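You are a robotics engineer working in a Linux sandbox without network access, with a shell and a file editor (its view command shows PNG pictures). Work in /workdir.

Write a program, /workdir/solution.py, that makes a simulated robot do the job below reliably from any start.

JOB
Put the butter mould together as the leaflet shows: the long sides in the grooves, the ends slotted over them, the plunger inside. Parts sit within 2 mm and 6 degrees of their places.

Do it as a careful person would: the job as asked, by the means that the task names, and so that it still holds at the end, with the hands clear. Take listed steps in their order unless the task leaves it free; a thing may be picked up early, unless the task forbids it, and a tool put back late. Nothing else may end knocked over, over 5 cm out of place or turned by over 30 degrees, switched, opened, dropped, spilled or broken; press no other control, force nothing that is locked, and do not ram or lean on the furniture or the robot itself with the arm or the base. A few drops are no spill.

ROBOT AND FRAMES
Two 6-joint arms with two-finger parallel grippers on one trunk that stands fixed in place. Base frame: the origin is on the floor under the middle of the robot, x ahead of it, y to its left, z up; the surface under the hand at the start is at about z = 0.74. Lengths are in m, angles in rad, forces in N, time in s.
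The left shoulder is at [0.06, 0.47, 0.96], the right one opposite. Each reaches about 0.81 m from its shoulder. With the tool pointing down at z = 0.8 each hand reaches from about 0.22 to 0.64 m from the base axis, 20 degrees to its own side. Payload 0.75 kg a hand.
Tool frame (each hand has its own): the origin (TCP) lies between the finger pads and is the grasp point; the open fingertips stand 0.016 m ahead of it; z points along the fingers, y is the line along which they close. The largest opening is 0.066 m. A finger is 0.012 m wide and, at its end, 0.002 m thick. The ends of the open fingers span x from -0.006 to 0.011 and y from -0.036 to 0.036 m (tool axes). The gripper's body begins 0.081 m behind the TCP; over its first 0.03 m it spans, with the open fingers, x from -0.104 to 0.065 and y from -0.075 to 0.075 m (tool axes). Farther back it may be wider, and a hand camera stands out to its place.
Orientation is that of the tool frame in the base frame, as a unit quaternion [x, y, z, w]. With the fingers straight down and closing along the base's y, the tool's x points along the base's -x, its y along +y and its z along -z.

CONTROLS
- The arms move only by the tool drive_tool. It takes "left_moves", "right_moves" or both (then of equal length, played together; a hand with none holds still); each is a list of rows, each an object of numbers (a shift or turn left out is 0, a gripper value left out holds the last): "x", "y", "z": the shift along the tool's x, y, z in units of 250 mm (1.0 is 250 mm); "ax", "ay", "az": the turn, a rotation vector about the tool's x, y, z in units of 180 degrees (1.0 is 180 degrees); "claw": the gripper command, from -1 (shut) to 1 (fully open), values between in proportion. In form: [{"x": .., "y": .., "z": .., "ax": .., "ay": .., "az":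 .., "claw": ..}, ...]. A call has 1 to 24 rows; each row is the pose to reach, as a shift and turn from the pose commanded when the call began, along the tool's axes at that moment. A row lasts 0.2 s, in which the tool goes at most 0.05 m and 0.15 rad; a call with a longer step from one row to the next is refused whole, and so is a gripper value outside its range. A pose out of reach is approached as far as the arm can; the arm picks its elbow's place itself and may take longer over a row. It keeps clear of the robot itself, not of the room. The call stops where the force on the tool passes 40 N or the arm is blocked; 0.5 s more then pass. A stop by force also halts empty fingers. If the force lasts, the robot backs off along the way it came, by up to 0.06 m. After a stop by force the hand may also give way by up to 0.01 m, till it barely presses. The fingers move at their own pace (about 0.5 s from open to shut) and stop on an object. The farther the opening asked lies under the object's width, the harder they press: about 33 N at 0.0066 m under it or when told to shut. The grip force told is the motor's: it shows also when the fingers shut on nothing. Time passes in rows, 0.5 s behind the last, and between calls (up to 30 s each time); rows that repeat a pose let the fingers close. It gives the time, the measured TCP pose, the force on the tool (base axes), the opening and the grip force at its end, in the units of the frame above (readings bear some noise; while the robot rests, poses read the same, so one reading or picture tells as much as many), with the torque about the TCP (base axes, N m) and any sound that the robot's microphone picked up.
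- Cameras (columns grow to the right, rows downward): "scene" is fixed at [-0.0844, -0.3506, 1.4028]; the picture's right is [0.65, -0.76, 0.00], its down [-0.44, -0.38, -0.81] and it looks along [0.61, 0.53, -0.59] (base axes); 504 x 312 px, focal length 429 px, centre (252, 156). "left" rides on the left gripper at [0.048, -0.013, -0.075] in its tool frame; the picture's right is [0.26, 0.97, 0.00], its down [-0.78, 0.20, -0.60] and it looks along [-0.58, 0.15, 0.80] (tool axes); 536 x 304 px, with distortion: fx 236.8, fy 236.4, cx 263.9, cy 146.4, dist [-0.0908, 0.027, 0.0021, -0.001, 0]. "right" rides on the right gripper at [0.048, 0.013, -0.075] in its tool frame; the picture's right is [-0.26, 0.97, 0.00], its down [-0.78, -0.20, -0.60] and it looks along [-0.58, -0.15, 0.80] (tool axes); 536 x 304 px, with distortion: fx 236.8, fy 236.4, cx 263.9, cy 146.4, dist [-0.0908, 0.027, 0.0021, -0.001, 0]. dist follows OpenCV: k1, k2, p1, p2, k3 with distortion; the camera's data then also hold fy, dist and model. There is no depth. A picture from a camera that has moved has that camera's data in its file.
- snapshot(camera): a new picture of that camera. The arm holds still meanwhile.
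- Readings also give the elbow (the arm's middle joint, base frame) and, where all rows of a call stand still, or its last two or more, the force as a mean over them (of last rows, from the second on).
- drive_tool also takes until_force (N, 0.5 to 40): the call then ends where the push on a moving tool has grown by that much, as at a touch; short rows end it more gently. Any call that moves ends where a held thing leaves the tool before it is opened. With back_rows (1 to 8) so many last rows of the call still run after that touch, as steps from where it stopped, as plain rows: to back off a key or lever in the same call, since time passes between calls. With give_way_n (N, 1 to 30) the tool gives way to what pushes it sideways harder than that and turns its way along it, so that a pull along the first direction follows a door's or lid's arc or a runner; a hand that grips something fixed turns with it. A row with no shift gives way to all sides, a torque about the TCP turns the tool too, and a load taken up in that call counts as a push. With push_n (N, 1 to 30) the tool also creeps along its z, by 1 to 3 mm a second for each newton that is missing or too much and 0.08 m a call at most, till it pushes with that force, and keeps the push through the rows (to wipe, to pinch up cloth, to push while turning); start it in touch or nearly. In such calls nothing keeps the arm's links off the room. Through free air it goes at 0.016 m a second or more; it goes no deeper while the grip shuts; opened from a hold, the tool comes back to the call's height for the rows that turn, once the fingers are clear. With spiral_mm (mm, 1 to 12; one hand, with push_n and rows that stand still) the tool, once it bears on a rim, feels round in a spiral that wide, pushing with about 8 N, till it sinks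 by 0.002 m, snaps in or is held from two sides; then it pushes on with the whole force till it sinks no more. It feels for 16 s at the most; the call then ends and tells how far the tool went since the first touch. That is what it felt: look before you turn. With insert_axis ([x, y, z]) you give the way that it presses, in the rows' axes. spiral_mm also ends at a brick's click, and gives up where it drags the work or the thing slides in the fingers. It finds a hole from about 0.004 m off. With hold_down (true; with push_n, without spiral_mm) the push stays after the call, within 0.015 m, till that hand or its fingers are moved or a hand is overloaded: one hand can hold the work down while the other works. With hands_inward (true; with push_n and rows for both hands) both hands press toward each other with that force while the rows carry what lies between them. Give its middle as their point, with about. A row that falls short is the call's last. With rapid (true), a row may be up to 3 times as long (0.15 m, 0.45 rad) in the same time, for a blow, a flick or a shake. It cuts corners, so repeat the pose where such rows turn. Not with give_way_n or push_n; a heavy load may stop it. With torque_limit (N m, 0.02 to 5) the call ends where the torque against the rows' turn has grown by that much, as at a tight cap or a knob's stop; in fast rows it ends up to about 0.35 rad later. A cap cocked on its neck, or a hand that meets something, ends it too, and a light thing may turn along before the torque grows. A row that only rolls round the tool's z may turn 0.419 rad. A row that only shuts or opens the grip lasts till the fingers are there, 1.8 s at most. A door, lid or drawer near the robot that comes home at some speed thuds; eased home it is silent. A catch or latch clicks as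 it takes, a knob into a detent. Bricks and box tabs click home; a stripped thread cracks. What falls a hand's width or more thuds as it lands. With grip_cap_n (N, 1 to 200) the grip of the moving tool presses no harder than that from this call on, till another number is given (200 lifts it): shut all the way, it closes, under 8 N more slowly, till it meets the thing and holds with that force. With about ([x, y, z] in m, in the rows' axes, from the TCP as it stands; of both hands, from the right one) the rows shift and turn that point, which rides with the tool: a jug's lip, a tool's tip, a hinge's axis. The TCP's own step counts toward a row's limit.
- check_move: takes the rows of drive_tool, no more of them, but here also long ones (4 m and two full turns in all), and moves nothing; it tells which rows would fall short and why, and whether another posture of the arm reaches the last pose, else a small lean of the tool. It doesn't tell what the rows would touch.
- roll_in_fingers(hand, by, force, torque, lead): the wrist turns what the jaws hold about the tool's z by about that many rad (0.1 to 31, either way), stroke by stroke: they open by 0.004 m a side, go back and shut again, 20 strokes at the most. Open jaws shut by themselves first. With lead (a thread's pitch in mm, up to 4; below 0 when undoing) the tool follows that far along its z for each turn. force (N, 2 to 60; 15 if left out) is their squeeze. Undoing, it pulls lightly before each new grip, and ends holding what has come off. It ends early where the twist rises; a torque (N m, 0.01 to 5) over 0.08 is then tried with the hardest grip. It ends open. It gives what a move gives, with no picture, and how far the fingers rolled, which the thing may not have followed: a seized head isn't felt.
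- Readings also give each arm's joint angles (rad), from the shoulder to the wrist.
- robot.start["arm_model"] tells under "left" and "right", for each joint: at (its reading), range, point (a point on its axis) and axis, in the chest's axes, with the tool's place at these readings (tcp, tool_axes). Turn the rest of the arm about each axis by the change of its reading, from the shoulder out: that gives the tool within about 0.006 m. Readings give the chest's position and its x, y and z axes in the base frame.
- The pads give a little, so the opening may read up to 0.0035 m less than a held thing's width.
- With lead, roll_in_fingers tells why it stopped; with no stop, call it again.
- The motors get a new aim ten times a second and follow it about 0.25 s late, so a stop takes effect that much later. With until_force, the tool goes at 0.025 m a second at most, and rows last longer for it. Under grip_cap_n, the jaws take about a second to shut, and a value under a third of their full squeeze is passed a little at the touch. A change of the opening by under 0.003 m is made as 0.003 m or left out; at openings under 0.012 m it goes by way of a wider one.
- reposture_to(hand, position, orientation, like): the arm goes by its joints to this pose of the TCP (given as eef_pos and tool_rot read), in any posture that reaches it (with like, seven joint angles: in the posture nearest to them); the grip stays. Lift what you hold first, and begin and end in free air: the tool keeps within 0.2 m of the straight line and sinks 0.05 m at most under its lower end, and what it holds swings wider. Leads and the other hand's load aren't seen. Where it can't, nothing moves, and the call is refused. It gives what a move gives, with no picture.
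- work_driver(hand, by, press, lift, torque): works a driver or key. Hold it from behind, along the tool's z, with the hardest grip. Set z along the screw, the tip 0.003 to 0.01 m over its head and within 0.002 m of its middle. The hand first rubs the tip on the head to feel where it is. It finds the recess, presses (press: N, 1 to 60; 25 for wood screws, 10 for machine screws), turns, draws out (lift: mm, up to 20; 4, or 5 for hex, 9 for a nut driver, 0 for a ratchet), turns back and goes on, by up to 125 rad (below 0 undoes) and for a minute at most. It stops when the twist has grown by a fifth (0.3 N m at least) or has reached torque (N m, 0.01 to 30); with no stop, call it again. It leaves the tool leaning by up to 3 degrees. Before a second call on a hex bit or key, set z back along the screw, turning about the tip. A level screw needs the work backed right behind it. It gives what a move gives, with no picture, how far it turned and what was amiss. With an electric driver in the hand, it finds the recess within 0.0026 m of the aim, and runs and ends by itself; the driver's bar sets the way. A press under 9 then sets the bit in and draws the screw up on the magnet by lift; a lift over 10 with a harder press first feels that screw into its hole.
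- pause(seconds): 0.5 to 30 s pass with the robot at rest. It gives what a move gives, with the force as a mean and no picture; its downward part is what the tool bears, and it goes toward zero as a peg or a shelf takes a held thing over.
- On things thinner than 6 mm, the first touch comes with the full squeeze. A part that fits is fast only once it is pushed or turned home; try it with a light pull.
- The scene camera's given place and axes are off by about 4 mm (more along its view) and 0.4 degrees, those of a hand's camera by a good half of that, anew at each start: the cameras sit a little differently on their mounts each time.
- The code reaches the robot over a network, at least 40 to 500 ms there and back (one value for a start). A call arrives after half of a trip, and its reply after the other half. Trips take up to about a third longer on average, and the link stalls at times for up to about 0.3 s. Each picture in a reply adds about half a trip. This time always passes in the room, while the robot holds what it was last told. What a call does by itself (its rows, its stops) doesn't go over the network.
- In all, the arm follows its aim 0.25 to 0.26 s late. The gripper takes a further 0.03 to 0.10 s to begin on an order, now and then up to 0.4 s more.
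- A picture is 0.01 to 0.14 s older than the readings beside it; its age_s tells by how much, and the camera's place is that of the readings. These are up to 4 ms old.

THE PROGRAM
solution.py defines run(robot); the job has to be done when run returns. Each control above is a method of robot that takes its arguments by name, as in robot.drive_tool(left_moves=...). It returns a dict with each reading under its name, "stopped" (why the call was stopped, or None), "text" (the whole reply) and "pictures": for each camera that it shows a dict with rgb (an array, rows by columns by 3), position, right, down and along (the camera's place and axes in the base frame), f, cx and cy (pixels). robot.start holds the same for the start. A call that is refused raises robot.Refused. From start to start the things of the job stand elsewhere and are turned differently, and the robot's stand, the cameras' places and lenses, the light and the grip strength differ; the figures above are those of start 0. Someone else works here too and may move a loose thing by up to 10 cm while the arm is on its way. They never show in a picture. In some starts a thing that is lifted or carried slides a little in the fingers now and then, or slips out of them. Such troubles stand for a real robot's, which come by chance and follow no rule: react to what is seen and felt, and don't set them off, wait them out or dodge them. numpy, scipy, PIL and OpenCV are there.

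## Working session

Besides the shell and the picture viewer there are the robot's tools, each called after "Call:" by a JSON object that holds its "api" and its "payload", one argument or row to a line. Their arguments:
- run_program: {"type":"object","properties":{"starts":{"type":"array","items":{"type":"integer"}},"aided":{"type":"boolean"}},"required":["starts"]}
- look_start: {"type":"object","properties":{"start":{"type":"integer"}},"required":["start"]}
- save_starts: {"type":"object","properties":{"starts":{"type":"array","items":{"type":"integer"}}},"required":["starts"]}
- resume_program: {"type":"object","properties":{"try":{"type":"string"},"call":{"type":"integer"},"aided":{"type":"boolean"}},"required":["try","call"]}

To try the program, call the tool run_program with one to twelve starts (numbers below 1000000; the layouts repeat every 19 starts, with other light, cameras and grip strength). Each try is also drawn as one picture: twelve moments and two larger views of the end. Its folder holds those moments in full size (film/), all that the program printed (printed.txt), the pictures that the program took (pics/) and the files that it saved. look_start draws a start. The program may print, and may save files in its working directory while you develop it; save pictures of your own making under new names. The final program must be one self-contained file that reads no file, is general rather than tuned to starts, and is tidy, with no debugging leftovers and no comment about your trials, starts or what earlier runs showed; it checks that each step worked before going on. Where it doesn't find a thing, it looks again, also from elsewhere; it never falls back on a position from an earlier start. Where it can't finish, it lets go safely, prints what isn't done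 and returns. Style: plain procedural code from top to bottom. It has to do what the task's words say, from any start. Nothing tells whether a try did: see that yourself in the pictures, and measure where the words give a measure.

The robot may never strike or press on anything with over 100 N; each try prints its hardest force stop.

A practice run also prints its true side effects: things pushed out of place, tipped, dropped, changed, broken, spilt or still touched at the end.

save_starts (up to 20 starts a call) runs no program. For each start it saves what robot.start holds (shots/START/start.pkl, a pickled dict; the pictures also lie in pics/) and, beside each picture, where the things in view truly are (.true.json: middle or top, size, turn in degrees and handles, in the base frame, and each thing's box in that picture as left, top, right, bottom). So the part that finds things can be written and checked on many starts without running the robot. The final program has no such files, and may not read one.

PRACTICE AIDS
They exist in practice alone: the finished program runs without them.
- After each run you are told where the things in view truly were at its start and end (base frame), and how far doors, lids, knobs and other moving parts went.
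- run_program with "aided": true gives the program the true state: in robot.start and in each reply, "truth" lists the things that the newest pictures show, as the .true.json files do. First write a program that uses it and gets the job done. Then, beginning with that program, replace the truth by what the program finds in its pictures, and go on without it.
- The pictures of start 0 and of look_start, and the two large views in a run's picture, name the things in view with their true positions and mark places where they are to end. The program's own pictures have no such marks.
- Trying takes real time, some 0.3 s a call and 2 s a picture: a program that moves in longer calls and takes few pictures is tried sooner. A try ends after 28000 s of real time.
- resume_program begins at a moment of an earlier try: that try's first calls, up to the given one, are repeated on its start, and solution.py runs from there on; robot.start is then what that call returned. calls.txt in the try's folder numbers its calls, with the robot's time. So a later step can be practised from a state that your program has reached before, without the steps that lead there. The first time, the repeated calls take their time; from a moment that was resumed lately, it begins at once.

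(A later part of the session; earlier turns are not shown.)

```bash
cd /workdir && cat src/p5.py; cat dev/dbg.py
```

```text
# ---------------------------------------------------------------- putting the mould together

PLACES = {"long": [shift(0, side * GROOVE_Y, BASE_TOP - GROOVE_DEPTH) for side in (1, -1)],
          "end": [shift(side * NOTCH_X, 0, BASE_TOP) @ ACROSS for side in (1, -1)],
          "plunger": [shift(z=BASE_TOP)]}
# How far above its place a part meets what it goes into, below which height it is caught in there, and below
# which height it may be let go.
MOUTHS = {"long": GROOVE_DEPTH, "end": 53 * MM, "plunger": 53 * MM}
CAUGHT = {"long": 3.5 * MM, "end": 22 * MM, "plunger": 45 * MM}
SEATED = {"long": 3.5 * MM, "end": 22 * MM, "plunger": 4 * MM}
# How far a part may be out of line before it is lowered: along it, across it, and turned.
ALLOWED = {"long": np.array([0.6 * MM, 0.35 * MM, 0.25 * DEG]), "end": np.array([0.6 * MM, 0.5 * MM, 0.4 * DEG]),
           "plunger": np.array([0.4 * MM, 0.6 * MM, 0.4 * DEG])}
# Between which heights a part is measured again on its way down: an end just before its notches engage.
LOOK_AGAIN = {"long": (0, 0), "end": (29 * MM, 37 * MM), "plunger": (6 * MM, 13 * MM)}
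APPROACH = [((60 * MM, 70 * MM, travel), (50 * MM, 20 * MM, settle)),
            ((130 * MM, 50 * MM, travel), (40 * MM, 22 * MM, settle))]
# Small changes of aim, along and across the part, for one attempt after the other.
NUDGES = np.array([(0, 0), (0, 1), (0, -1), (1, 0), (-1, 0), (0, 2), (0, -2), (0, 0)])
NUDGE_SIZE = {"long": 0.5 * MM, "end": 1.5 * MM, "plunger": 0.5 * MM}


def base_in_reach(arm, pose, spare=0.0):
    """Whether the arm reaches all the places straight down, with the base at this pose."""
    away = pose[:3, 3] - SHOULDER[arm["hand"]]
    pose = shift(*spare * away[:2] / norm(away[:2])) @ pose
    return all(reaches(arm, facing(arm, pose @ place) @ GRIPS[kind] @ POINT_DOWN, MOUTHS[kind] + 45 * MM)
               for kind in PLACES for place in PLACES[kind])


def bring_base(cell):
    """Finds the base, and draws it nearer if the left hand can't work all over it."""
    left = cell["arms"]["left"]
    locate(cell, "base")
    for _ in range(4):
        look_at(cell, left, "base")
        if base_in_reach(left, pose_of(cell, "base"), 4 * MM):
            return
        for name in things_on(cell, "left"):
            put_down(cell, left, name)
        drag(cell, left, "base", lambda pose: base_in_reach(left, pose, 20 * MM), 0.25, 0)
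    raise RuntimeError("the base is out of reach")


def misplacement(place, pose):
    """The shift and turn of a part from its place; both ways round are alike."""
    pose = inv(place) @ pose
    return to_vector(pose if pose[0, 0] > 0 else pose @ HALF_TURN)


def fitted(cell, kind):
    return [name for name in things_on(cell, "base") if cell["things"][name]["kind"] == kind]


def place_of(cell, name):
    thing = cell["things"][name]
    return min(PLACES[thing["kind"]], key=lambda place: norm(place[:2, 3] - thing["pose"][:2, 3]))


def held_off_place(cell, name, place):
    return misplacement(pose_of(cell, "base") @ place, pose_of(cell, name))


def measure_work(cell, name, over_mould=True):
    """Measures the base and the part in the left hand in one picture. With the mould behind it, the plunger
    shows too poorly for that, and is only watched for a large slide."""
    arm, base, thing = cell["arms"]["left"], pose_of(cell, "base"), cell["things"][name]
    view, before = take_view(cell, arm), thing["pose"]
    found = sight(cell, arm, view, "base")
    check_hold(cell, arm, view, name)
    if name == "plunger" and over_mould:
        slide, thing["pose"] = apart(before, thing["pose"])[0], before
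        if slide > 4 * MM and pose_of(cell, name)[2, 3] > TABLE_Z + BASE_TOP + MOUTHS[name]:
            raise RuntimeError("the plunger has slid in the fingers")
    if not found or apart(pose_of(cell, "base"), base)[0] > 15 * MM:
        raise RuntimeError("the base has moved")


def mouth_of(cell, name, place):
    """The place, moved to suit the parts already on the base, and turned the way the left hand gets at it."""
    def middle(kind):
        return np.mean([cell["things"][part]["pose"][:2, 3] for part in fitted(cell, kind)], axis=0)

    kind, base = cell["things"][name]["kind"], pose_of(cell, "base")
    if kind != "long":
        place = shift(middle("long" if kind == "end" else "end")[0], middle("long")[1]) @ place
    tool = base @ place @ grip_on(cell, cell["arms"]["left"], name)
    return place if tool[:2, 0] @ (SHOULDER["left"] - tool[:3, 3])[:2] > 0 else place @ HALF_TURN


def tool_over(cell, name, mouth, height):
    """Where the left tool has to be for its part to stand so high over the mouth."""
    rise = shift(z=MOUTHS[cell["things"][name]["kind"]] + height)
    return pose_of(cell, "base") @ mouth @ rise @ grip_on(cell, cell["arms"]["left"], name)


def line_up(cell, name, mouth):
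    """Brings the held part to rest just over its mouth, again and again till it is well in line."""
    kind = cell["things"][name]["kind"]

    def in_line(slack):
        off = held_off_place(cell, name, mouth)
        return (abs(off[[0, 1, 5]]) < slack * ALLOWED[kind]).all() and norm(off[3:5]) < slack * DEG

    for count in range(12):
        settle(cell["arms"]["left"], tool_over(cell, name, mouth, 2.5 * MM))
        if count == 0 or in_line(1.4 + 0.17 * count):
            measure_work(cell, name)
            say("HOVER", count, held_off_place(cell, name, mouth) / np.repeat([MM, DEG], 3))
            if in_line(1 + 0.12 * count):
                return


def lower_in(cell, name, mouth):
    """Lowers the held part in short steps, steering it, till it is held up. Gives its height over its place."""
    arm, kind = cell["arms"]["left"], cell["things"][name]["kind"]
    off, steered = held_off_place(cell, name, mouth), np.zeros(2)
    aim = off[2]
    while off[2] - aim < (7 if off[2] < CAUGHT[kind] else 3.5) * MM and aim > -3 * MM and norm(off[:2]) < 5 * MM:
        sink = 4 * MM
        if LOOK_AGAIN[kind][0] < off[2] < LOOK_AGAIN[kind][1]:
            measure_work(cell, name)
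            off, lag = held_off_place(cell, name, mouth), off[2] - aim
            aim, sink = off[2] - lag, 1.3 * MM if abs(off[:2]).max() > 1.2 * MM else sink
            say("LOOK", off / np.repeat([MM, DEG], 3))
        steer = np.clip(steered - 0.5 * off[:2] * (abs(off[:2]) > 0.6 * MM), -2 * MM, 2 * MM) - steered
        step = (pose_of(cell, "base") @ mouth)[:3, :3] @ np.r_[steer, -sink]
        move(arm, shift(*step) @ true_tool(arm, "goal"), step=2.5 * MM)
        off, aim, steered = held_off_place(cell, name, mouth), aim - sink, steered + steer
        say("DOWN %.1f" % (aim / MM), off / np.repeat([MM, DEG], 3), steered / MM)
    loosen(cell, arm, "base", 2 * MM, 0.5 * DEG)
    relax(arm)
    measure_work(cell, name)
    say("END", held_off_place(cell, name, mouth) / np.repeat([MM, DEG], 3))
    return held_off_place(cell, name, mouth)[2]


def fit_in(cell, name, place):
    """Puts the part that the left hand holds into its place."""
    arm, kind, mouth = cell["arms"]["left"], cell["things"][name]["kind"], mouth_of(cell, name, place)
    park(cell["arms"]["right"])
    for attempt, nudge in enumerate(NUDGES * NUDGE_SIZE[kind]):
        if attempt == 0 or name == "plunger":
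            for back, height, go in APPROACH[name == "plunger"]:
                tool = tool_over(cell, name, mouth, height)
                go(arm, shift(*back * tool[:2, 0]) @ tool)
                measure_work(cell, name, back < 0.1)
        if not sits_well(cell, name) or not reaches(arm, tool_over(cell, name, mouth, 25 * MM)):
            put_down(cell, arm, name)
            raise RuntimeError(f"the {name} can't be put in with this grip")
        line_up(cell, name, mouth @ shift(*nudge))
        height = lower_in(cell, name, mouth @ shift(*nudge))
        off = held_off_place(cell, name, place)
        say("SEAT", name, "%.1f" % (height / MM))
        if height < SEATED[kind] and norm(off[:2]) < 4 * MM:
            put_on(cell, name, "base", pose_of(cell, "base") @ place @ shift(*off[:2]))
            let_go(arm, WIDTHS[kind][0] + 20 * MM)
            return
        move(arm, shift(z=MOUTHS[kind] + 20 * MM - height) @ true_tool(arm, "goal"), step=5 * MM)
        measure_work(cell, name)
    raise RuntimeError(f"the {name} didn't go in")


def inspect(cell):
    """Measures the parts against the base from two sides, and notes where on it they are."""
    arm, names = cell["arms"]["left"], things_on(cell, "base")
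    found = {name: [] for name in names}
    for swing in (-45 * DEG, 45 * DEG, 0):
        if swing == 0 and all(found.values()):
            break
        view = view_from_above(cell, arm, pose_of(cell, "base")[:3, 3] + [0, 0, 0.04], 0.21, swing)
        if not sight(cell, arm, view, "base"):
            raise RuntimeError("the base has moved")
        base = inv(true_camera(arm)) @ pose_of(cell, "base")
        parts = [(SHAPES[cell["things"][name]["kind"]], base @ cell["things"][name]["pose"]) for name in names]
        base = fit_edges(view, base_shape([]), base, spread_of(MM, MM, 0.1 * MM, 0.05 * DEG, 0.05 * DEG, DEG), parts,
                         (4, 4, 3, 2.5))["pose"]
        for name in names:
            rises = np.arange(0, SEATED[cell["things"][name]["kind"]] + 4 * MM, 6 * MM) - off_place(cell, name)[2]
            spread = spread_of(1.5 * MM, 1.5 * MM, 0.3 * MM, 0.3 * DEG, 0.2 * DEG, DEG)
            fit = measure_part(cell, arm, view, name, spread, [shift(z=rise) for rise in rises])
            off = misplacement(base @ place_of(cell, name), fit["pose"])
            say("VIEW", name, "%.2f" % fit["even"], off / np.repeat([MM, DEG], 3))
            if fit["even"] > 0.5:
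                found[name].append((off, inv(fit["spread"])))
    for name, fits in found.items():
        if not fits:
            say("NOTE unseen", name)
            forget(cell, name)
            continue
        off = np.linalg.solve(sum(weight for _, weight in fits), sum(weight @ off for off, weight in fits))
        seated = min(off[2] for off, _ in fits) < 3.5 * MM
        cell["things"][name]["pose"] = place_of(cell, name) @ shift(*off[:2], 0 if seated else off[2])
        say("INSPECT", name, off / np.repeat([MM, DEG], 3), fmt(cell["things"][name]["pose"]))


def off_place(cell, name):
    return misplacement(place_of(cell, name), cell["things"][name]["pose"])[:3]


def true_up(cell, name):
    """Pinches an end right at its place and presses it down. This also centres the long sides and the plunger."""
    arm, place, height = cell["arms"]["left"], place_of(cell, name), off_place(cell, name)[2]
    grip = plan_grip(arm, pose_of(cell, "base") @ place, shift(z=END_HEIGHT + height + 4 * MM))
    if grip is None:
        raise RuntimeError(f"the {name} is out of reach")
    say("NOTE true up", name, off_place(cell, name) / MM)
    close_in(cell, arm, "base", place @ grip, THICK + 14 * MM, 0.3 * MM)
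    set_fingers(arm, 0)
    if height:
        move(arm, shift(z=-height - 4 * MM) @ true_tool(arm, "goal"), step=1.5 * MM)
    cell["things"][name]["pose"] = place
    let_go(arm, THICK + 14 * MM)


def empty_places(cell):
    """The places still to be filled, in the leaflet's order."""
    return [(kind, place) for kind in PLACES for place in PLACES[kind]
            if not any(place_of(cell, name) is place for name in fitted(cell, kind))]


def next_part(cell, kind):
    """Of the loose parts of this kind, the one to take first: one in a hand, one that is off its block and can be
    gripped, the nearer one on the block, and last a fallen one that is hemmed in."""
    def rank(name):
        holder = cell["things"][name]["on"]
        if holder in cell["arms"]:
            return -1
        locate(cell, holder or name)
        if holder == kind + " rack":
            return min(norm(pose_of(cell, name)[:3, 3] - point) for point in SHOULDER.values())
        return 0 if best_hand(cell, name)[1] is not None else 2

    return min((name for name, thing in cell["things"].items() if thing["kind"] == kind and thing["on"] != "base"),
               key=rank)


def find_missing(cell):
    """Looks for the parts that have gone missing. One that turns up in an empty place counts as fitted."""
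    for name, thing in cell["things"].items():
        if thing["kind"] in PLACES and thing["pose"] is None:
            locate(cell, name)
            say("NOTE found", name, fmt(thing["pose"]))
            for kind, place in empty_places(cell) if cell["things"]["base"]["pose"] is not None else []:
                off = misplacement(pose_of(cell, "base") @ place, pose_of(cell, name))
                if kind == thing["kind"] and norm(off[:3]) < 6 * MM and norm(off[3:]) < 5 * DEG:
                    put_on(cell, name, "base", pose_of(cell, "base") @ place)


def assemble(cell):
    """Takes one step after the other, each followed by an inspection, till all the parts sit well."""
    find_missing(cell)
    bring_base(cell)
    for _ in range(14):
        if things_on(cell, "base") and not things_on(cell, "left"):
            inspect(cell)
            find_missing(cell)
        parts = things_on(cell, "base")
        high = [name for name in parts if off_place(cell, name)[2] > MM]
        if high and high[0] != "plunger" and fitted(cell, "end"):
            true_up(cell, max(fitted(cell, "end"), key=lambda name: off_place(cell, name)[2]))
        elif high:
            say("NOTE high", high[0])
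            take(cell, high[0])
        elif empty_places(cell):
            kind, place = empty_places(cell)[0]
            name = next_part(cell, kind)
            fetch(cell, name)
            fit_in(cell, name, place)
        elif max(norm(off_place(cell, name)) for name in parts) > (1.2 + 0.15 * cell["pinches"]) * MM:
            cell["pinches"] += 1
            true_up(cell, max(fitted(cell, "end"), key=lambda name: abs(cell["things"][name]["pose"][0, 3])))
        else:
            return
    raise RuntimeError("the parts don't sit well yet")


def recover(cell):
    """Notes what the hands have lost, frees the empty ones, and lifts both clear."""
    reply = cell["robot"].pause(seconds=1)
    for arm in cell["arms"].values():
        take_readings(arm, reply)
        for name in things_on(cell, arm["hand"]):
            if not holds(arm):
                forget(cell, name)
    for arm in sorted(cell["arms"].values(), key=lambda arm: len(things_on(cell, arm["hand"]))):
        if things_on(cell, arm["hand"]):
            relax(arm)
        elif true_tool(arm)[2, 3] < TRAVEL_Z + 30 * MM:
            let_go(arm, min(arm["opening"] + 8 * MM, WIDEST))
        move(arm, raised(true_tool(arm), TRAVEL_Z))
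        renew_aim(arm)


def empty_hands(cell):
    for arm in cell["arms"].values():
        for name in things_on(cell, arm["hand"]):
            put_down(cell, arm, name)
        park(arm)


def persist(cell, step, attempts):
    """Does the step; after any trouble, recovers and tries again. Tells whether it got through."""
    for attempt in range(attempts):
        try:
            if attempt:
                recover(cell)
            step(cell)
            return True
        except (RuntimeError, cell["robot"].Refused) as trouble:
            print("Trouble:", trouble); say("TROUBLE", trouble)
    return False


def first_look(cell):
    survey(cell, ["base", "long rack", "end rack", "plunger"])


def run(robot):
    cell = {"robot": robot, "things": make_things(), "arms": {hand: make_arm(robot, hand) for hand in SHOULDER},
            "pinches": 0}
    persist(cell, first_look, 2)
    done = persist(cell, assemble, 12)
    persist(cell, empty_hands, 3)
    if done:
        print("The mould is together.")
    elif empty_places(cell):
        print("Not done. Still to be put in:", ", ".join(kind for kind, _ in empty_places(cell)))
    else:
        print("Not done: the parts are in, but may be more than 2 mm from their places.")


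# ======== development hooks
import pickle, time, traceback, os
np.set_printoptions(linewidth=200, suppress=True, precision=2)
DBG = {"n": 0, "calls": 0, "log": [], "fits": [], "cell": None, "t0": time.process_time()}
def fmt(pose):
    v = to_vector(pose); return "[%.1f %.1f %.1f | %.2f %.2f %.2f]" % (*v[:3] / MM, *v[3:] / DEG)
_out = open("dbg.txt", "w")
def say(*a): print("c%d p%d" % (DBG["calls"], DBG["n"]), *a, flush=True, file=_out)
class Spy:
    def __init__(s, r): s.r = r; s.start = r.start; s.Refused = r.Refused
    def __getattr__(s, k):
        def f(**a):
            DBG["calls"] += 1
            hand = DBG.get("drop"); key = f"{hand}_moves"
            if k == "drive_tool" and key in a and len(a[key]) > 5 and abs(a[key][-1].get("x", 0)) + abs(a[key][-1].get("y", 0)) > 0.3:
                rows = a[key]; n = int(RNG.integers(1, len(rows) - 1)); DBG["drop"] = None; DBG["calls"] += 1
                s.r.drive_tool(**{key: rows[:n - 1] + [dict(r, claw=1.0) for r in rows[n - 1:n + 2]]})
                o = s.r.drive_tool(**{key: [{"claw": -1.0}] * 3}); o["stopped"] = "INJECTED at row %d of %d" % (n, len(rows))
            else: o = getattr(s.r, k)(**a)
            DBG["reply"] = o
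            if k == "snapshot":
                DBG["n"] += 1; DBG["truth"] = o.get("truth")
            elif o.get("stopped"): say("STOP", o["stopped"], o["left_eef_pos"], o["right_eef_pos"])
            return o
        return f
_make_view = make_view
def make_view(picture):
    v = _make_view(picture)
    DBG["log"].append({"n": DBG["n"], "call": DBG["calls"], "picture": picture, "fits": [], "truth": DBG.get("truth")}); DBG["view"] = v
    return v
_hide = hide_fingers
def hide_fingers(view, tool, opening, *a):
    DBG["log"][-1].setdefault("fingers", (tool, opening)); _hide(view, tool, opening, *a)
_fit_edges = fit_edges
def fit_edges(view, shape, guess, spread, others, *a, **k):
    f = _fit_edges(view, shape, guess, spread, others, *a, **k)
    small = lambda s: {k: (v.astype(np.float32) if k != "stuff" else v) for k, v in s.items()}
    DBG["log"][-1]["fits"].append(dict(shape=small(shape), guess=guess, spread=spread, a=a, k=k, fit=f,
                                       others=[({"boxes": s["boxes"], "stuff": s["stuff"]}, p) for s, p in others]))
    return f
_sight = sight
def sight(cell, arm, view, name):
    before = cell["things"][name]["pose"]; n = len(DBG["log"][-1]["fits"])
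    ok = _sight(cell, arm, view, name); F = DBG["log"][-1]["fits"][n:]; f = max((x["fit"] for x in F), key=lambda f: f.get("merit", 0))
    DBG["log"][-1]["fits"][n:] = [x for x in F if x["fit"] is f]
    say("sight", arm["hand"], name, "ok" if ok else "FAILED", "fits", len(F), "m%.2f s%.0f z%.1f" % (f["match"], f["support"], f.get("surprise", 0)),
        "moved", fmt(inv(before) @ cell["things"][name]["pose"]))
    return ok
_measure_part = measure_part
def measure_part(cell, arm, view, name, *a):
    g = inv(true_camera(arm)) @ pose_of(cell, name); n = len(DBG["log"][-1]["fits"]); f = _measure_part(cell, arm, view, name, *a)
    F = DBG["log"][-1]["fits"]; stay = F[n]["fit"]; F[n:] = [x for x in F[n:] if x["fit"]["pose"] is f["pose"]][:1]
    say("part", name, "SLID(%.2f/%.0f)" % (stay["even"], stay["support"]) if f["slid"] else "ok", "e%.2f s%.0f" % (f["even"], f["support"]), "moved", fmt(inv(g) @ f["pose"]), truth_error(cell, name))
    return f
NAMES = {"long": "long mould side", "end": "short mould end", "plunger": "butter mould plunger", "base": "butter mould base"}
def truth_error(cell, name):
    kind = cell["things"][name]["kind"]; T = DBG.get("truth") or []
    if isinstance(T, dict): T = T.get("things", [])
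    c = carry(pose_of(cell, name), np.array([0, 0, {"long": .03, "end": .0263, "plunger": .043, "base": .011}[kind]]))
    T = [t for t in T if t["name"] == NAMES[kind]]
    if not T: return ""
    t = min(T, key=lambda t: norm(t["centre"] - c)); return "true-est %s tilt %s" % (np.round((t["centre"] - c) / MM), t.get("tilt"))
def truth_list(kind):
    T = DBG.get("truth") or []
    if isinstance(T, dict): T = T.get("things", [])
    return ["%s yaw %s tilt %s" % (np.round(np.array(t["centre"]) * 1000), t.get("yaw"), t.get("tilt")) for t in T if t["name"] == NAMES[kind]]
_search_astray = search_astray
def search_astray(cell, view, camera, name):
    t = time.process_time(); ok = _search_astray(cell, view, camera, name); E = DBG["log"][-1]; th = cell["things"][name]
    E["astray"] = dict(name=name, camera=camera, things=copy.deepcopy(cell["things"]), others=bodies_around(cell, name, camera))
    E["fits"] = [x for x in E["fits"] if ok and np.allclose(camera @ x["fit"]["pose"], th["pose"])][:1]
    say("SEARCH", name, ok and "e%.2f %s" % (E["fits"][0]["fit"]["even"], fmt(th["pose"])), ok and truth_error(cell, name), "" if ok else truth_list(th["kind"]), "%.0fs" % (time.process_time() - t))
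    return ok
_make_arm = make_arm
def make_arm(robot, hand):
    DBG[hand] = _make_arm(robot, hand); return DBG[hand]
_run = run
def run(robot):
    global RNG
    RNG = np.random.default_rng([int(abs(v) * 1e4) for v in robot.start["left_eef_pos"]] + [globals().get("SEED", 0)])
    try: (resume_at(*RESUME) if "RESUME" in globals() else _run)(Spy(robot))
    finally:
        for h in ("left", "right"):
            if h in DBG: e = DBG[h]["errors"]; say(h, "offsets", e[OFFSET] / DEG, "mount", e[MOUNT] / np.repeat([MM, DEG], 3))
        print("cpu %.0f s, pictures %d" % (time.process_time() - DBG["t0"], DBG["n"]))
        pickle.dump(DBG["log"], open("log.pkl", "wb"))
# checkpoints: runs/X/state.pkl = list of (calls, label, args, cell)
import copy
DBG["states"] = []
def checkpoint(cell, label, *args):
    c = copy.deepcopy({k: ({h: {a: b for a, b in arm.items() if a != "robot"} for h, arm in v.items()} if k == "arms" else v) for k, v in cell.items() if k != "robot"})
    args = tuple(a["hand"] if isinstance(a, dict) else a for a in args)
    DBG["states"].append((DBG["calls"], label, args, c)); say("CHECKPOINT", label, *[a for a in args if isinstance(a, str)])
    pickle.dump(DBG["states"], open("state.pkl", "wb"))
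def restore(robot, rundir, call):
    _, label, args, cell = [s for s in pickle.load(open("/workdir/runs/%s/state.pkl" % rundir, "rb")) if s[0] == call][0]
    cell["robot"] = robot; DBG["calls"] = call
    for t in cell["things"].values():
        for k, v in dict(astray=False, last_seen=None, tries=0).items(): t.setdefault(k, v)
    for h, arm in cell["arms"].items(): arm["robot"] = robot; DBG[h] = arm; arm.setdefault("home", shift(*SHOULDER[h]) @ shift(0.27, 0, 0.04) @ HALF_TURN @ POINT_DOWN)
    return cell, args
def resume_at(rundir, call, label=None):
    "replaces run: continue from a checkpoint"
    def run(robot):
        cell, args = restore(robot, rundir, call)
        if label == "recover": recover(cell)
        if label == "fit": persist(cell, lambda c: fit_in(c, *args), 1)
        done = persist(cell, globals().get("STEP", assemble), globals().get("RETRIES", 6)); print("done", done)
        persist(cell, empty_hands, 2)
    return run
def _mark(name):
    old = globals()[name]
    def new(cell, *a): checkpoint(cell, name, *a); return old(cell, *a)
    globals()[name] = new
for _n in ("fetch", "fit_in", "recover", "inspect", "hand_over", "take"):
    if _n in globals(): _mark(_n)
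```

```bash
cd /workdir && ls runs | tail -12; grep -n "plunger" runs/028_start13/dbg.txt | head -80; cat dev/ov.py
```

```text
027_start2
027_start5
028_start10
028_start11
028_start12
028_start13
028_start17
028_start3
028_start4
028_start6
028_start7
028_start8
322:c348 p108 CHECKPOINT fetch plunger
323:c348 p108 CHECKPOINT take plunger
324:c350 p109 sight left plunger ok fits 1 m0.96 s59 z1.4 moved [6.2 2.5 -0.0 | -0.00 -0.00 2.14]
325:c350 p109 GRIP plunger left [0.0 0.0 71.0 | 127.28 -127.28 -0.00] at [528.3 331.8 740.0 | -0.00 -0.00 -73.36]
326:c352 p110 sight left plunger ok fits 1 m0.98 s78 z0.3 moved [0.2 -0.2 -0.0 | 0.00 0.00 -0.05]
327:c354 p111 sight left plunger ok fits 1 m0.97 s61 z0.6 moved [-0.1 -0.3 -0.0 | -0.00 0.00 0.02]
328:c357 p112 part plunger ok e0.98 s59 moved [-0.3 0.6 0.7 | 0.38 0.15 0.01] true-est [-7. -2.  2.] tilt 0
329:c357 p112 CHECKPOINT fit_in plunger
331:c359 p113 part plunger ok e0.98 s55 moved [-0.0 -0.0 0.0 | -0.01 0.02 -0.03] true-est [-9.  2. -0.] tilt 0
333:c361 p114 part plunger SLID(0.68/18) e0.90 s28 moved [-0.9 -1.0 7.8 | -0.72 0.62 0.16] true-est [-9.  2. -1.] tilt 0
334:c361 p114 TROUBLE the plunger has slid in the fingers
337:c369 p115 CHECKPOINT fetch plunger
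338:c369 p115 CHECKPOINT fit_in plunger
340:c371 p116 part plunger ok e0.29 s21 moved [-0.1 -0.0 -0.1 | -0.01 0.04 -0.21] true-est [-9.  3. -2.] tilt 0
341:c371 p116 part plunger ok e0.29 s21 moved [-0.1 -0.0 -0.1 | -0.01 0.04 -0.21] true-est [-9.  3. -2.] tilt 0
343:c373 p117 part plunger SLID(0.52/14) e0.79 s37 moved [0.5 -5.4 -0.7 | -3.58 -0.37 -0.10] true-est [-9.  1. -2.] tilt 0
344:c373 p117 TROUBLE the plunger has slid in the fingers
347:c381 p118 CHECKPOINT fetch plunger
348:c381 p118 CHECKPOINT fit_in plunger
350:c383 p119 part plunger ok e0.29 s21 moved [-0.1 0.0 -0.1 | 0.00 0.02 -0.20] true-est [-9.  2. -2.] tilt 0
351:c383 p119 part plunger ok e0.29 s21 moved [-0.1 0.0 -0.1 | 0.00 0.02 -0.20] true-est [-9.  2. -2.] tilt 0
353:c385 p120 part plunger ok e0.45 s13 moved [-0.0 -0.0 -0.1 | -0.00 -0.00 -0.07] true-est [-9.  1. -2.] tilt 0
354:c385 p120 part plunger SLID(0.45/13) e0.96 s39 moved [-1.6 -7.3 5.6 | 0.39 1.10 -0.17] true-est [-9.  1. -2.] tilt 0
355:c385 p120 TROUBLE the plunger has slid in the fingers
358:c393 p121 CHECKPOINT fetch plunger
359:c393 p121 CHECKPOINT fit_in plunger
361:c395 p122 part plunger ok e0.09 s7 moved [0.3 0.0 -0.1 | 0.02 -0.14 0.04] true-est [-9.  2. -8.] tilt 1
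362:c395 p122 part plunger ok e0.09 s7 moved [0.3 0.0 -0.1 | 0.02 -0.14 0.04] true-est [-9.  2. -8.] tilt 1
364:c397 p123 part plunger ok e0.39 s11 moved [0.9 -0.0 0.0 | -0.01 -0.43 0.01] true-est [ -9.   1. -15.] tilt 1
365:c397 p123 part plunger SLID(0.39/11) e0.96 s37 moved [-0.8 -6.9 6.9 | 0.51 0.60 0.04] true-est [ -9.   1. -15.] tilt 1
366:c397 p123 TROUBLE the plunger has slid in the fingers
369:c405 p124 CHECKPOINT fetch plunger
370:c405 p124 CHECKPOINT fit_in plunger
372:c407 p125 part plunger ok e0.04 s2 moved [-0.4 -0.0 -0.0 | -0.00 0.18 0.01] true-est [ -9.   2. -16.] tilt 1
373:c407 p125 part plunger ok e0.04 s2 moved [-0.4 -0.0 -0.0 | -0.00 0.18 0.01] true-est [ -9.   2. -16.] tilt 1
375:c409 p126 part plunger ok e0.33 s10 moved [0.3 -0.0 -0.0 | -0.01 -0.13 0.02] true-est [ -9.   1. -15.] tilt 1
376:c409 p126 part plunger SLID(0.33/10) e0.96 s37 moved [-1.2 -7.7 5.9 | 0.12 0.88 -0.01] true-est [ -9.   1. -15.] tilt 1
377:c409 p126 TROUBLE the plunger has slid in the fingers
380:c417 p127 CHECKPOINT fetch plunger
381:c417 p127 CHECKPOINT fit_in plunger
383:c419 p128 part plunger ok e0.04 s2 moved [-0.4 -0.0 -0.0 | -0.00 0.18 0.01] true-est [ -9.   2. -15.] tilt 1
384:c419 p128 part plunger ok e0.04 s2 moved [-0.4 -0.0 -0.0 | -0.00 0.18 0.01] true-est [ -9.   2. -15.] tilt 1
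386:c421 p129 part plunger ok e0.31 s9 moved [0.5 -0.0 -0.0 | -0.01 -0.23 0.05] true-est [ -9.   1. -15.] tilt 1
387:c421 p129 part plunger SLID(0.31/9) e0.96 s34 moved [-1.1 -6.8 6.1 | 0.71 0.77 0.16] true-est [ -9.   1. -15.] tilt 1
388:c421 p129 TROUBLE the plunger has slid in the fingers
391:c429 p130 CHECKPOINT fetch plunger
392:c429 p130 CHECKPOINT fit_in plunger
394:c431 p131 part plunger ok e0.03 s1 moved [-0.4 0.0 -0.0 | -0.00 0.18 0.01] true-est [ -8.   2. -16.] tilt 1
395:c431 p131 part plunger ok e0.03 s1 moved [-0.4 0.0 -0.0 | -0.00 0.18 0.01] true-est [ -8.   2. -16.] tilt 1
397:c433 p132 part plunger ok e0.35 s10 moved [0.6 -0.0 -0.0 | -0.01 -0.28 0.04] true-est [ -8.   1. -15.] tilt 1
398:c433 p132 part plunger SLID(0.35/10) e0.96 s37 moved [-1.0 -6.8 6.3 | 0.57 0.72 0.09] true-est [ -8.   1. -15.] tilt 1
399:c433 p132 TROUBLE the plunger has slid in the fingers
402:c441 p133 CHECKPOINT fetch plunger
403:c441 p133 CHECKPOINT fit_in plunger
405:c443 p134 part plunger ok e0.04 s3 moved [-0.5 -0.0 -0.1 | -0.00 0.24 0.02] true-est [ -9.   2. -15.] tilt 1
406:c443 p134 part plunger ok e0.04 s3 moved [-0.5 -0.0 -0.1 | -0.00 0.24 0.02] true-est [ -9.   2. -15.] tilt 1
408:c445 p135 part plunger ok e0.34 s9 moved [0.1 -0.0 -0.0 | -0.01 -0.07 0.02] true-est [ -9.   1. -15.] tilt 1
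409:c445 p135 part plunger SLID(0.34/9) e0.95 s33 moved [-1.6 -6.8 6.8 | 0.56 1.12 -0.04] true-est [ -9.   1. -15.] tilt 1
410:c445 p135 TROUBLE the plunger has slid in the fingers
413:c453 p136 CHECKPOINT fetch plunger
414:c453 p136 CHECKPOINT fit_in plunger
416:c455 p137 part plunger ok e0.04 s2 moved [-0.3 -0.0 -0.0 | -0.00 0.17 0.01] true-est [ -8.   1. -15.] tilt 1
417:c455 p137 part plunger ok e0.04 s2 moved [-0.3 -0.0 -0.0 | -0.00 0.17 0.01] true-est [ -8.   1. -15.] tilt 1
419:c457 p138 part plunger ok e0.35 s10 moved [1.0 -0.0 0.0 | -0.01 -0.48 0.01] true-est [ -9.   1. -15.] tilt 1
420:c457 p138 part plunger SLID(0.35/10) e0.96 s37 moved [-0.6 -6.6 6.8 | 0.67 0.46 0.19] true-est [ -9.   1. -15.] tilt 1
421:c457 p138 TROUBLE the plunger has slid in the fingers
424:c465 p139 CHECKPOINT fetch plunger
425:c465 p139 CHECKPOINT fit_in plunger
427:c467 p140 part plunger ok e0.03 s1 moved [-0.4 0.0 -0.0 | 0.00 0.19 0.01] true-est [ -9.   1. -15.] tilt 1
428:c467 p140 part plunger ok e0.03 s1 moved [-0.4 0.0 -0.0 | 0.00 0.19 0.01] true-est [ -9.   1. -15.] tilt 1
430:c469 p141 part plunger ok e0.31 s9 moved [0.5 -0.0 0.0 | -0.01 -0.27 0.04] true-est [ -8.   1. -15.] tilt 1
431:c469 p141 part plunger SLID(0.31/9) e0.96 s36 moved [-1.0 -6.7 6.1 | 0.48 0.69 0.04] true-est [ -8.   1. -15.] tilt 1
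432:c469 p141 TROUBLE the plunger has slid in the fingers
433:c471 p142 part plunger ok e0.04 s2 moved [-0.0 0.0 0.0 | 0.00 0.00 -0.01] true-est [ -7.  -0. -22.] tilt 1
434:c471 p142 part plunger ok e0.04 s2 moved [-0.0 0.0 0.0 | 0.00 0.00 -0.01] true-est [ -7.  -0. -22.] tilt 1
"ov.py rundir cols scale n... : pictures with fitted edges (n = picture number, a-b ranges; r suffix raw)"
import sys,pickle
exec(open('/workdir/src/p1.py').read()+open('/workdir/src/p2.py').read())
from PIL import Image
def overlay(e,k=1,raw=False):
    v=make_view(e['picture'])
    if 'fingers' in e: hide_fingers(v,*e['fingers'])
    lin=v['linear']**(1/2.2)*np.array([112,126,98.]);im=np.clip(lin*1.1,0,255).astype(np.uint8)
    if not raw: im[~v['valid']]=im[~v['valid']]//2+np.array([0,0,50],np.uint8)
    im=cv2.resize(im,None,fx=k,fy=k,interpolation=cv2.INTER_CUBIC)
    for f in ([] if raw else e['fits']):
        P=f['fit']['pose'];sh=f['shape'];ch,change,w=visible_edges(v,sh,P,f['others'])
        if not len(ch): continue
        pts=carry(P,sh['points'][ch]);px=project(v,pts);n,_=edge_normals(v,pts,sh['tangents'][ch]@P[:3,:3].T)
        off,clear=match_edges(v,px,n,change,2.5)
        for p,o,c,ww in zip(px,off,clear,w):
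            col=(0,255,255) if c>.3 and abs(o)<1 else (255,0,0) if c>.3 else (255,0,255)
            q=((p+.5)*k-.5).round().astype(int);im[q[1]:q[1]+1+(k>1.4),q[0]:q[0]+1+(k>1.4)]=col
    cv2.putText(im,'p%d c%d '%(e['n'],e['call'])+' '.join('%.2f'%f['fit']['match'] for f in e['fits']),(4,16),0,.5,(255,255,0),1,cv2.LINE_AA)
    return cv2.resize(im,(int(600*k),int(336*k))) if im.shape[1]!=int(600*k) else im
if __name__=='__main__':
    L={e['n']:e for e in pickle.load(open(sys.argv[1]+'/log.pkl','rb'))};cols=int(sys.argv[2]);k=float(sys.argv[3]);ims=[]
    for a in sys.argv[4:]:
        raw=a.endswith('r');a=a.rstrip('r').split('-')
        ims+=[overlay(L[n],k,raw) for n in range(int(a[0]),int(a[-1])+1) if n in L]
    ims=[cv2.resize(i,ims[0].shape[1::-1]) for i in ims]
    while len(ims)%cols: ims.append(ims[0]*0)
    Image.fromarray(np.vstack([np.hstack(ims[i:i+cols]) for i in range(0,len(ims),cols)])).save('/workdir/dev/z1.png')
```

```bash
cd /workdir && python dev/ov.py runs/028_start13 3 1 112-120 && sed -n 326,345p runs/028_start13/dbg.txt
```

```text
c352 p110 sight left plunger ok fits 1 m0.98 s78 z0.3 moved [0.2 -0.2 -0.0 | 0.00 0.00 -0.05]
c354 p111 sight left plunger ok fits 1 m0.97 s61 z0.6 moved [-0.1 -0.3 -0.0 | -0.00 0.00 0.02]
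c357 p112 part plunger ok e0.98 s59 moved [-0.3 0.6 0.7 | 0.38 0.15 0.01] true-est [-7. -2.  2.] tilt 0
c357 p112 CHECKPOINT fit_in plunger
c359 p113 sight left base ok fits 1 m0.97 s81 z0.2 moved [0.2 -0.3 0.0 | 0.00 0.00 -0.19]
c359 p113 part plunger ok e0.98 s55 moved [-0.0 -0.0 0.0 | -0.01 0.02 -0.03] true-est [-9.  2. -0.] tilt 0
c361 p114 sight left base ok fits 1 m0.99 s104 z0.6 moved [0.6 0.3 -0.0 | -0.00 0.00 0.08]
c361 p114 part plunger SLID(0.68/18) e0.90 s28 moved [-0.9 -1.0 7.8 | -0.72 0.62 0.16] true-est [-9.  2. -1.] tilt 0
c361 p114 TROUBLE the plunger has slid in the fingers
c361 p114 CHECKPOINT recover
c369 p115 sight left base ok fits 1 m0.98 s24 z0.9 moved [-0.4 0.1 -0.0 | -0.00 0.00 -0.05]
c369 p115 CHECKPOINT fetch plunger
c369 p115 CHECKPOINT fit_in plunger
c371 p116 sight left base ok fits 1 m0.98 s82 z0.3 moved [-0.0 -0.2 0.0 | 0.00 0.00 -0.02]
c371 p116 part plunger ok e0.29 s21 moved [-0.1 -0.0 -0.1 | -0.01 0.04 -0.21] true-est [-9.  3. -2.] tilt 0
c371 p116 part plunger ok e0.29 s21 moved [-0.1 -0.0 -0.1 | -0.01 0.04 -0.21] true-est [-9.  3. -2.] tilt 0
c373 p117 sight left base ok fits 1 m0.98 s103 z0.6 moved [0.1 0.1 -0.0 | -0.00 0.00 0.04]
c373 p117 part plunger SLID(0.52/14) e0.79 s37 moved [0.5 -5.4 -0.7 | -3.58 -0.37 -0.10] true-est [-9.  1. -2.] tilt 0
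c373 p117 TROUBLE the plunger has slid in the fingers
c373 p117 CHECKPOINT recover
```

View /workdir/dev/z1.png

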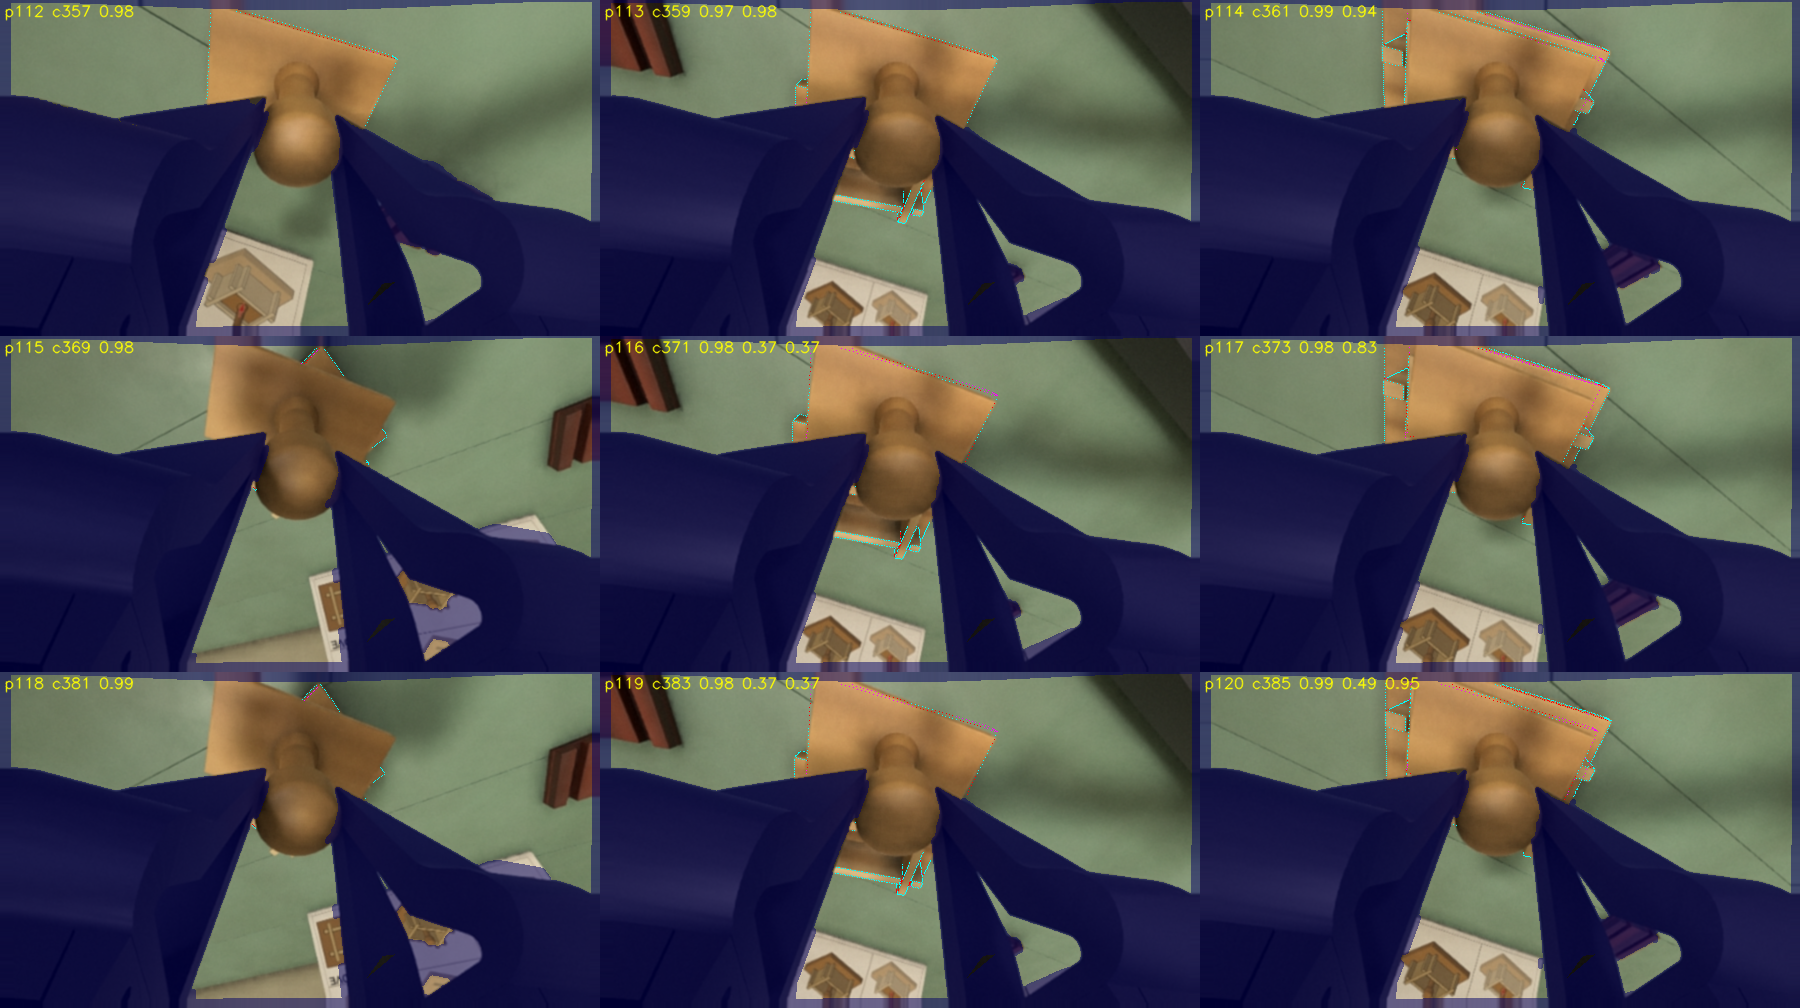

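```bash
cd /workdir && python dev/ov.py runs/028_start13 2 1.5 113r 116 122 125 && cat dev/t_zoom.py
```

```text
import sys,pickle,re
exec(open('/workdir/dev/ov.py').read().split("if __name__")[0])
L={e['n']:e for e in pickle.load(open(sys.argv[1]+'/log.pkl','rb'))};ims=[];x0,x1,y0,y1=map(int,sys.argv[2].split(','));k=int(sys.argv[3])
for n in map(int,sys.argv[4:]):
    e=L[n];c=lambda im:im[y0*k:y1*k,x0*k:x1*k]
    ims.append(np.hstack([c(overlay(e,k,True)),c(overlay(e,k))]))
Image.fromarray(np.vstack(ims)).save('/workdir/dev/z1.png')
```

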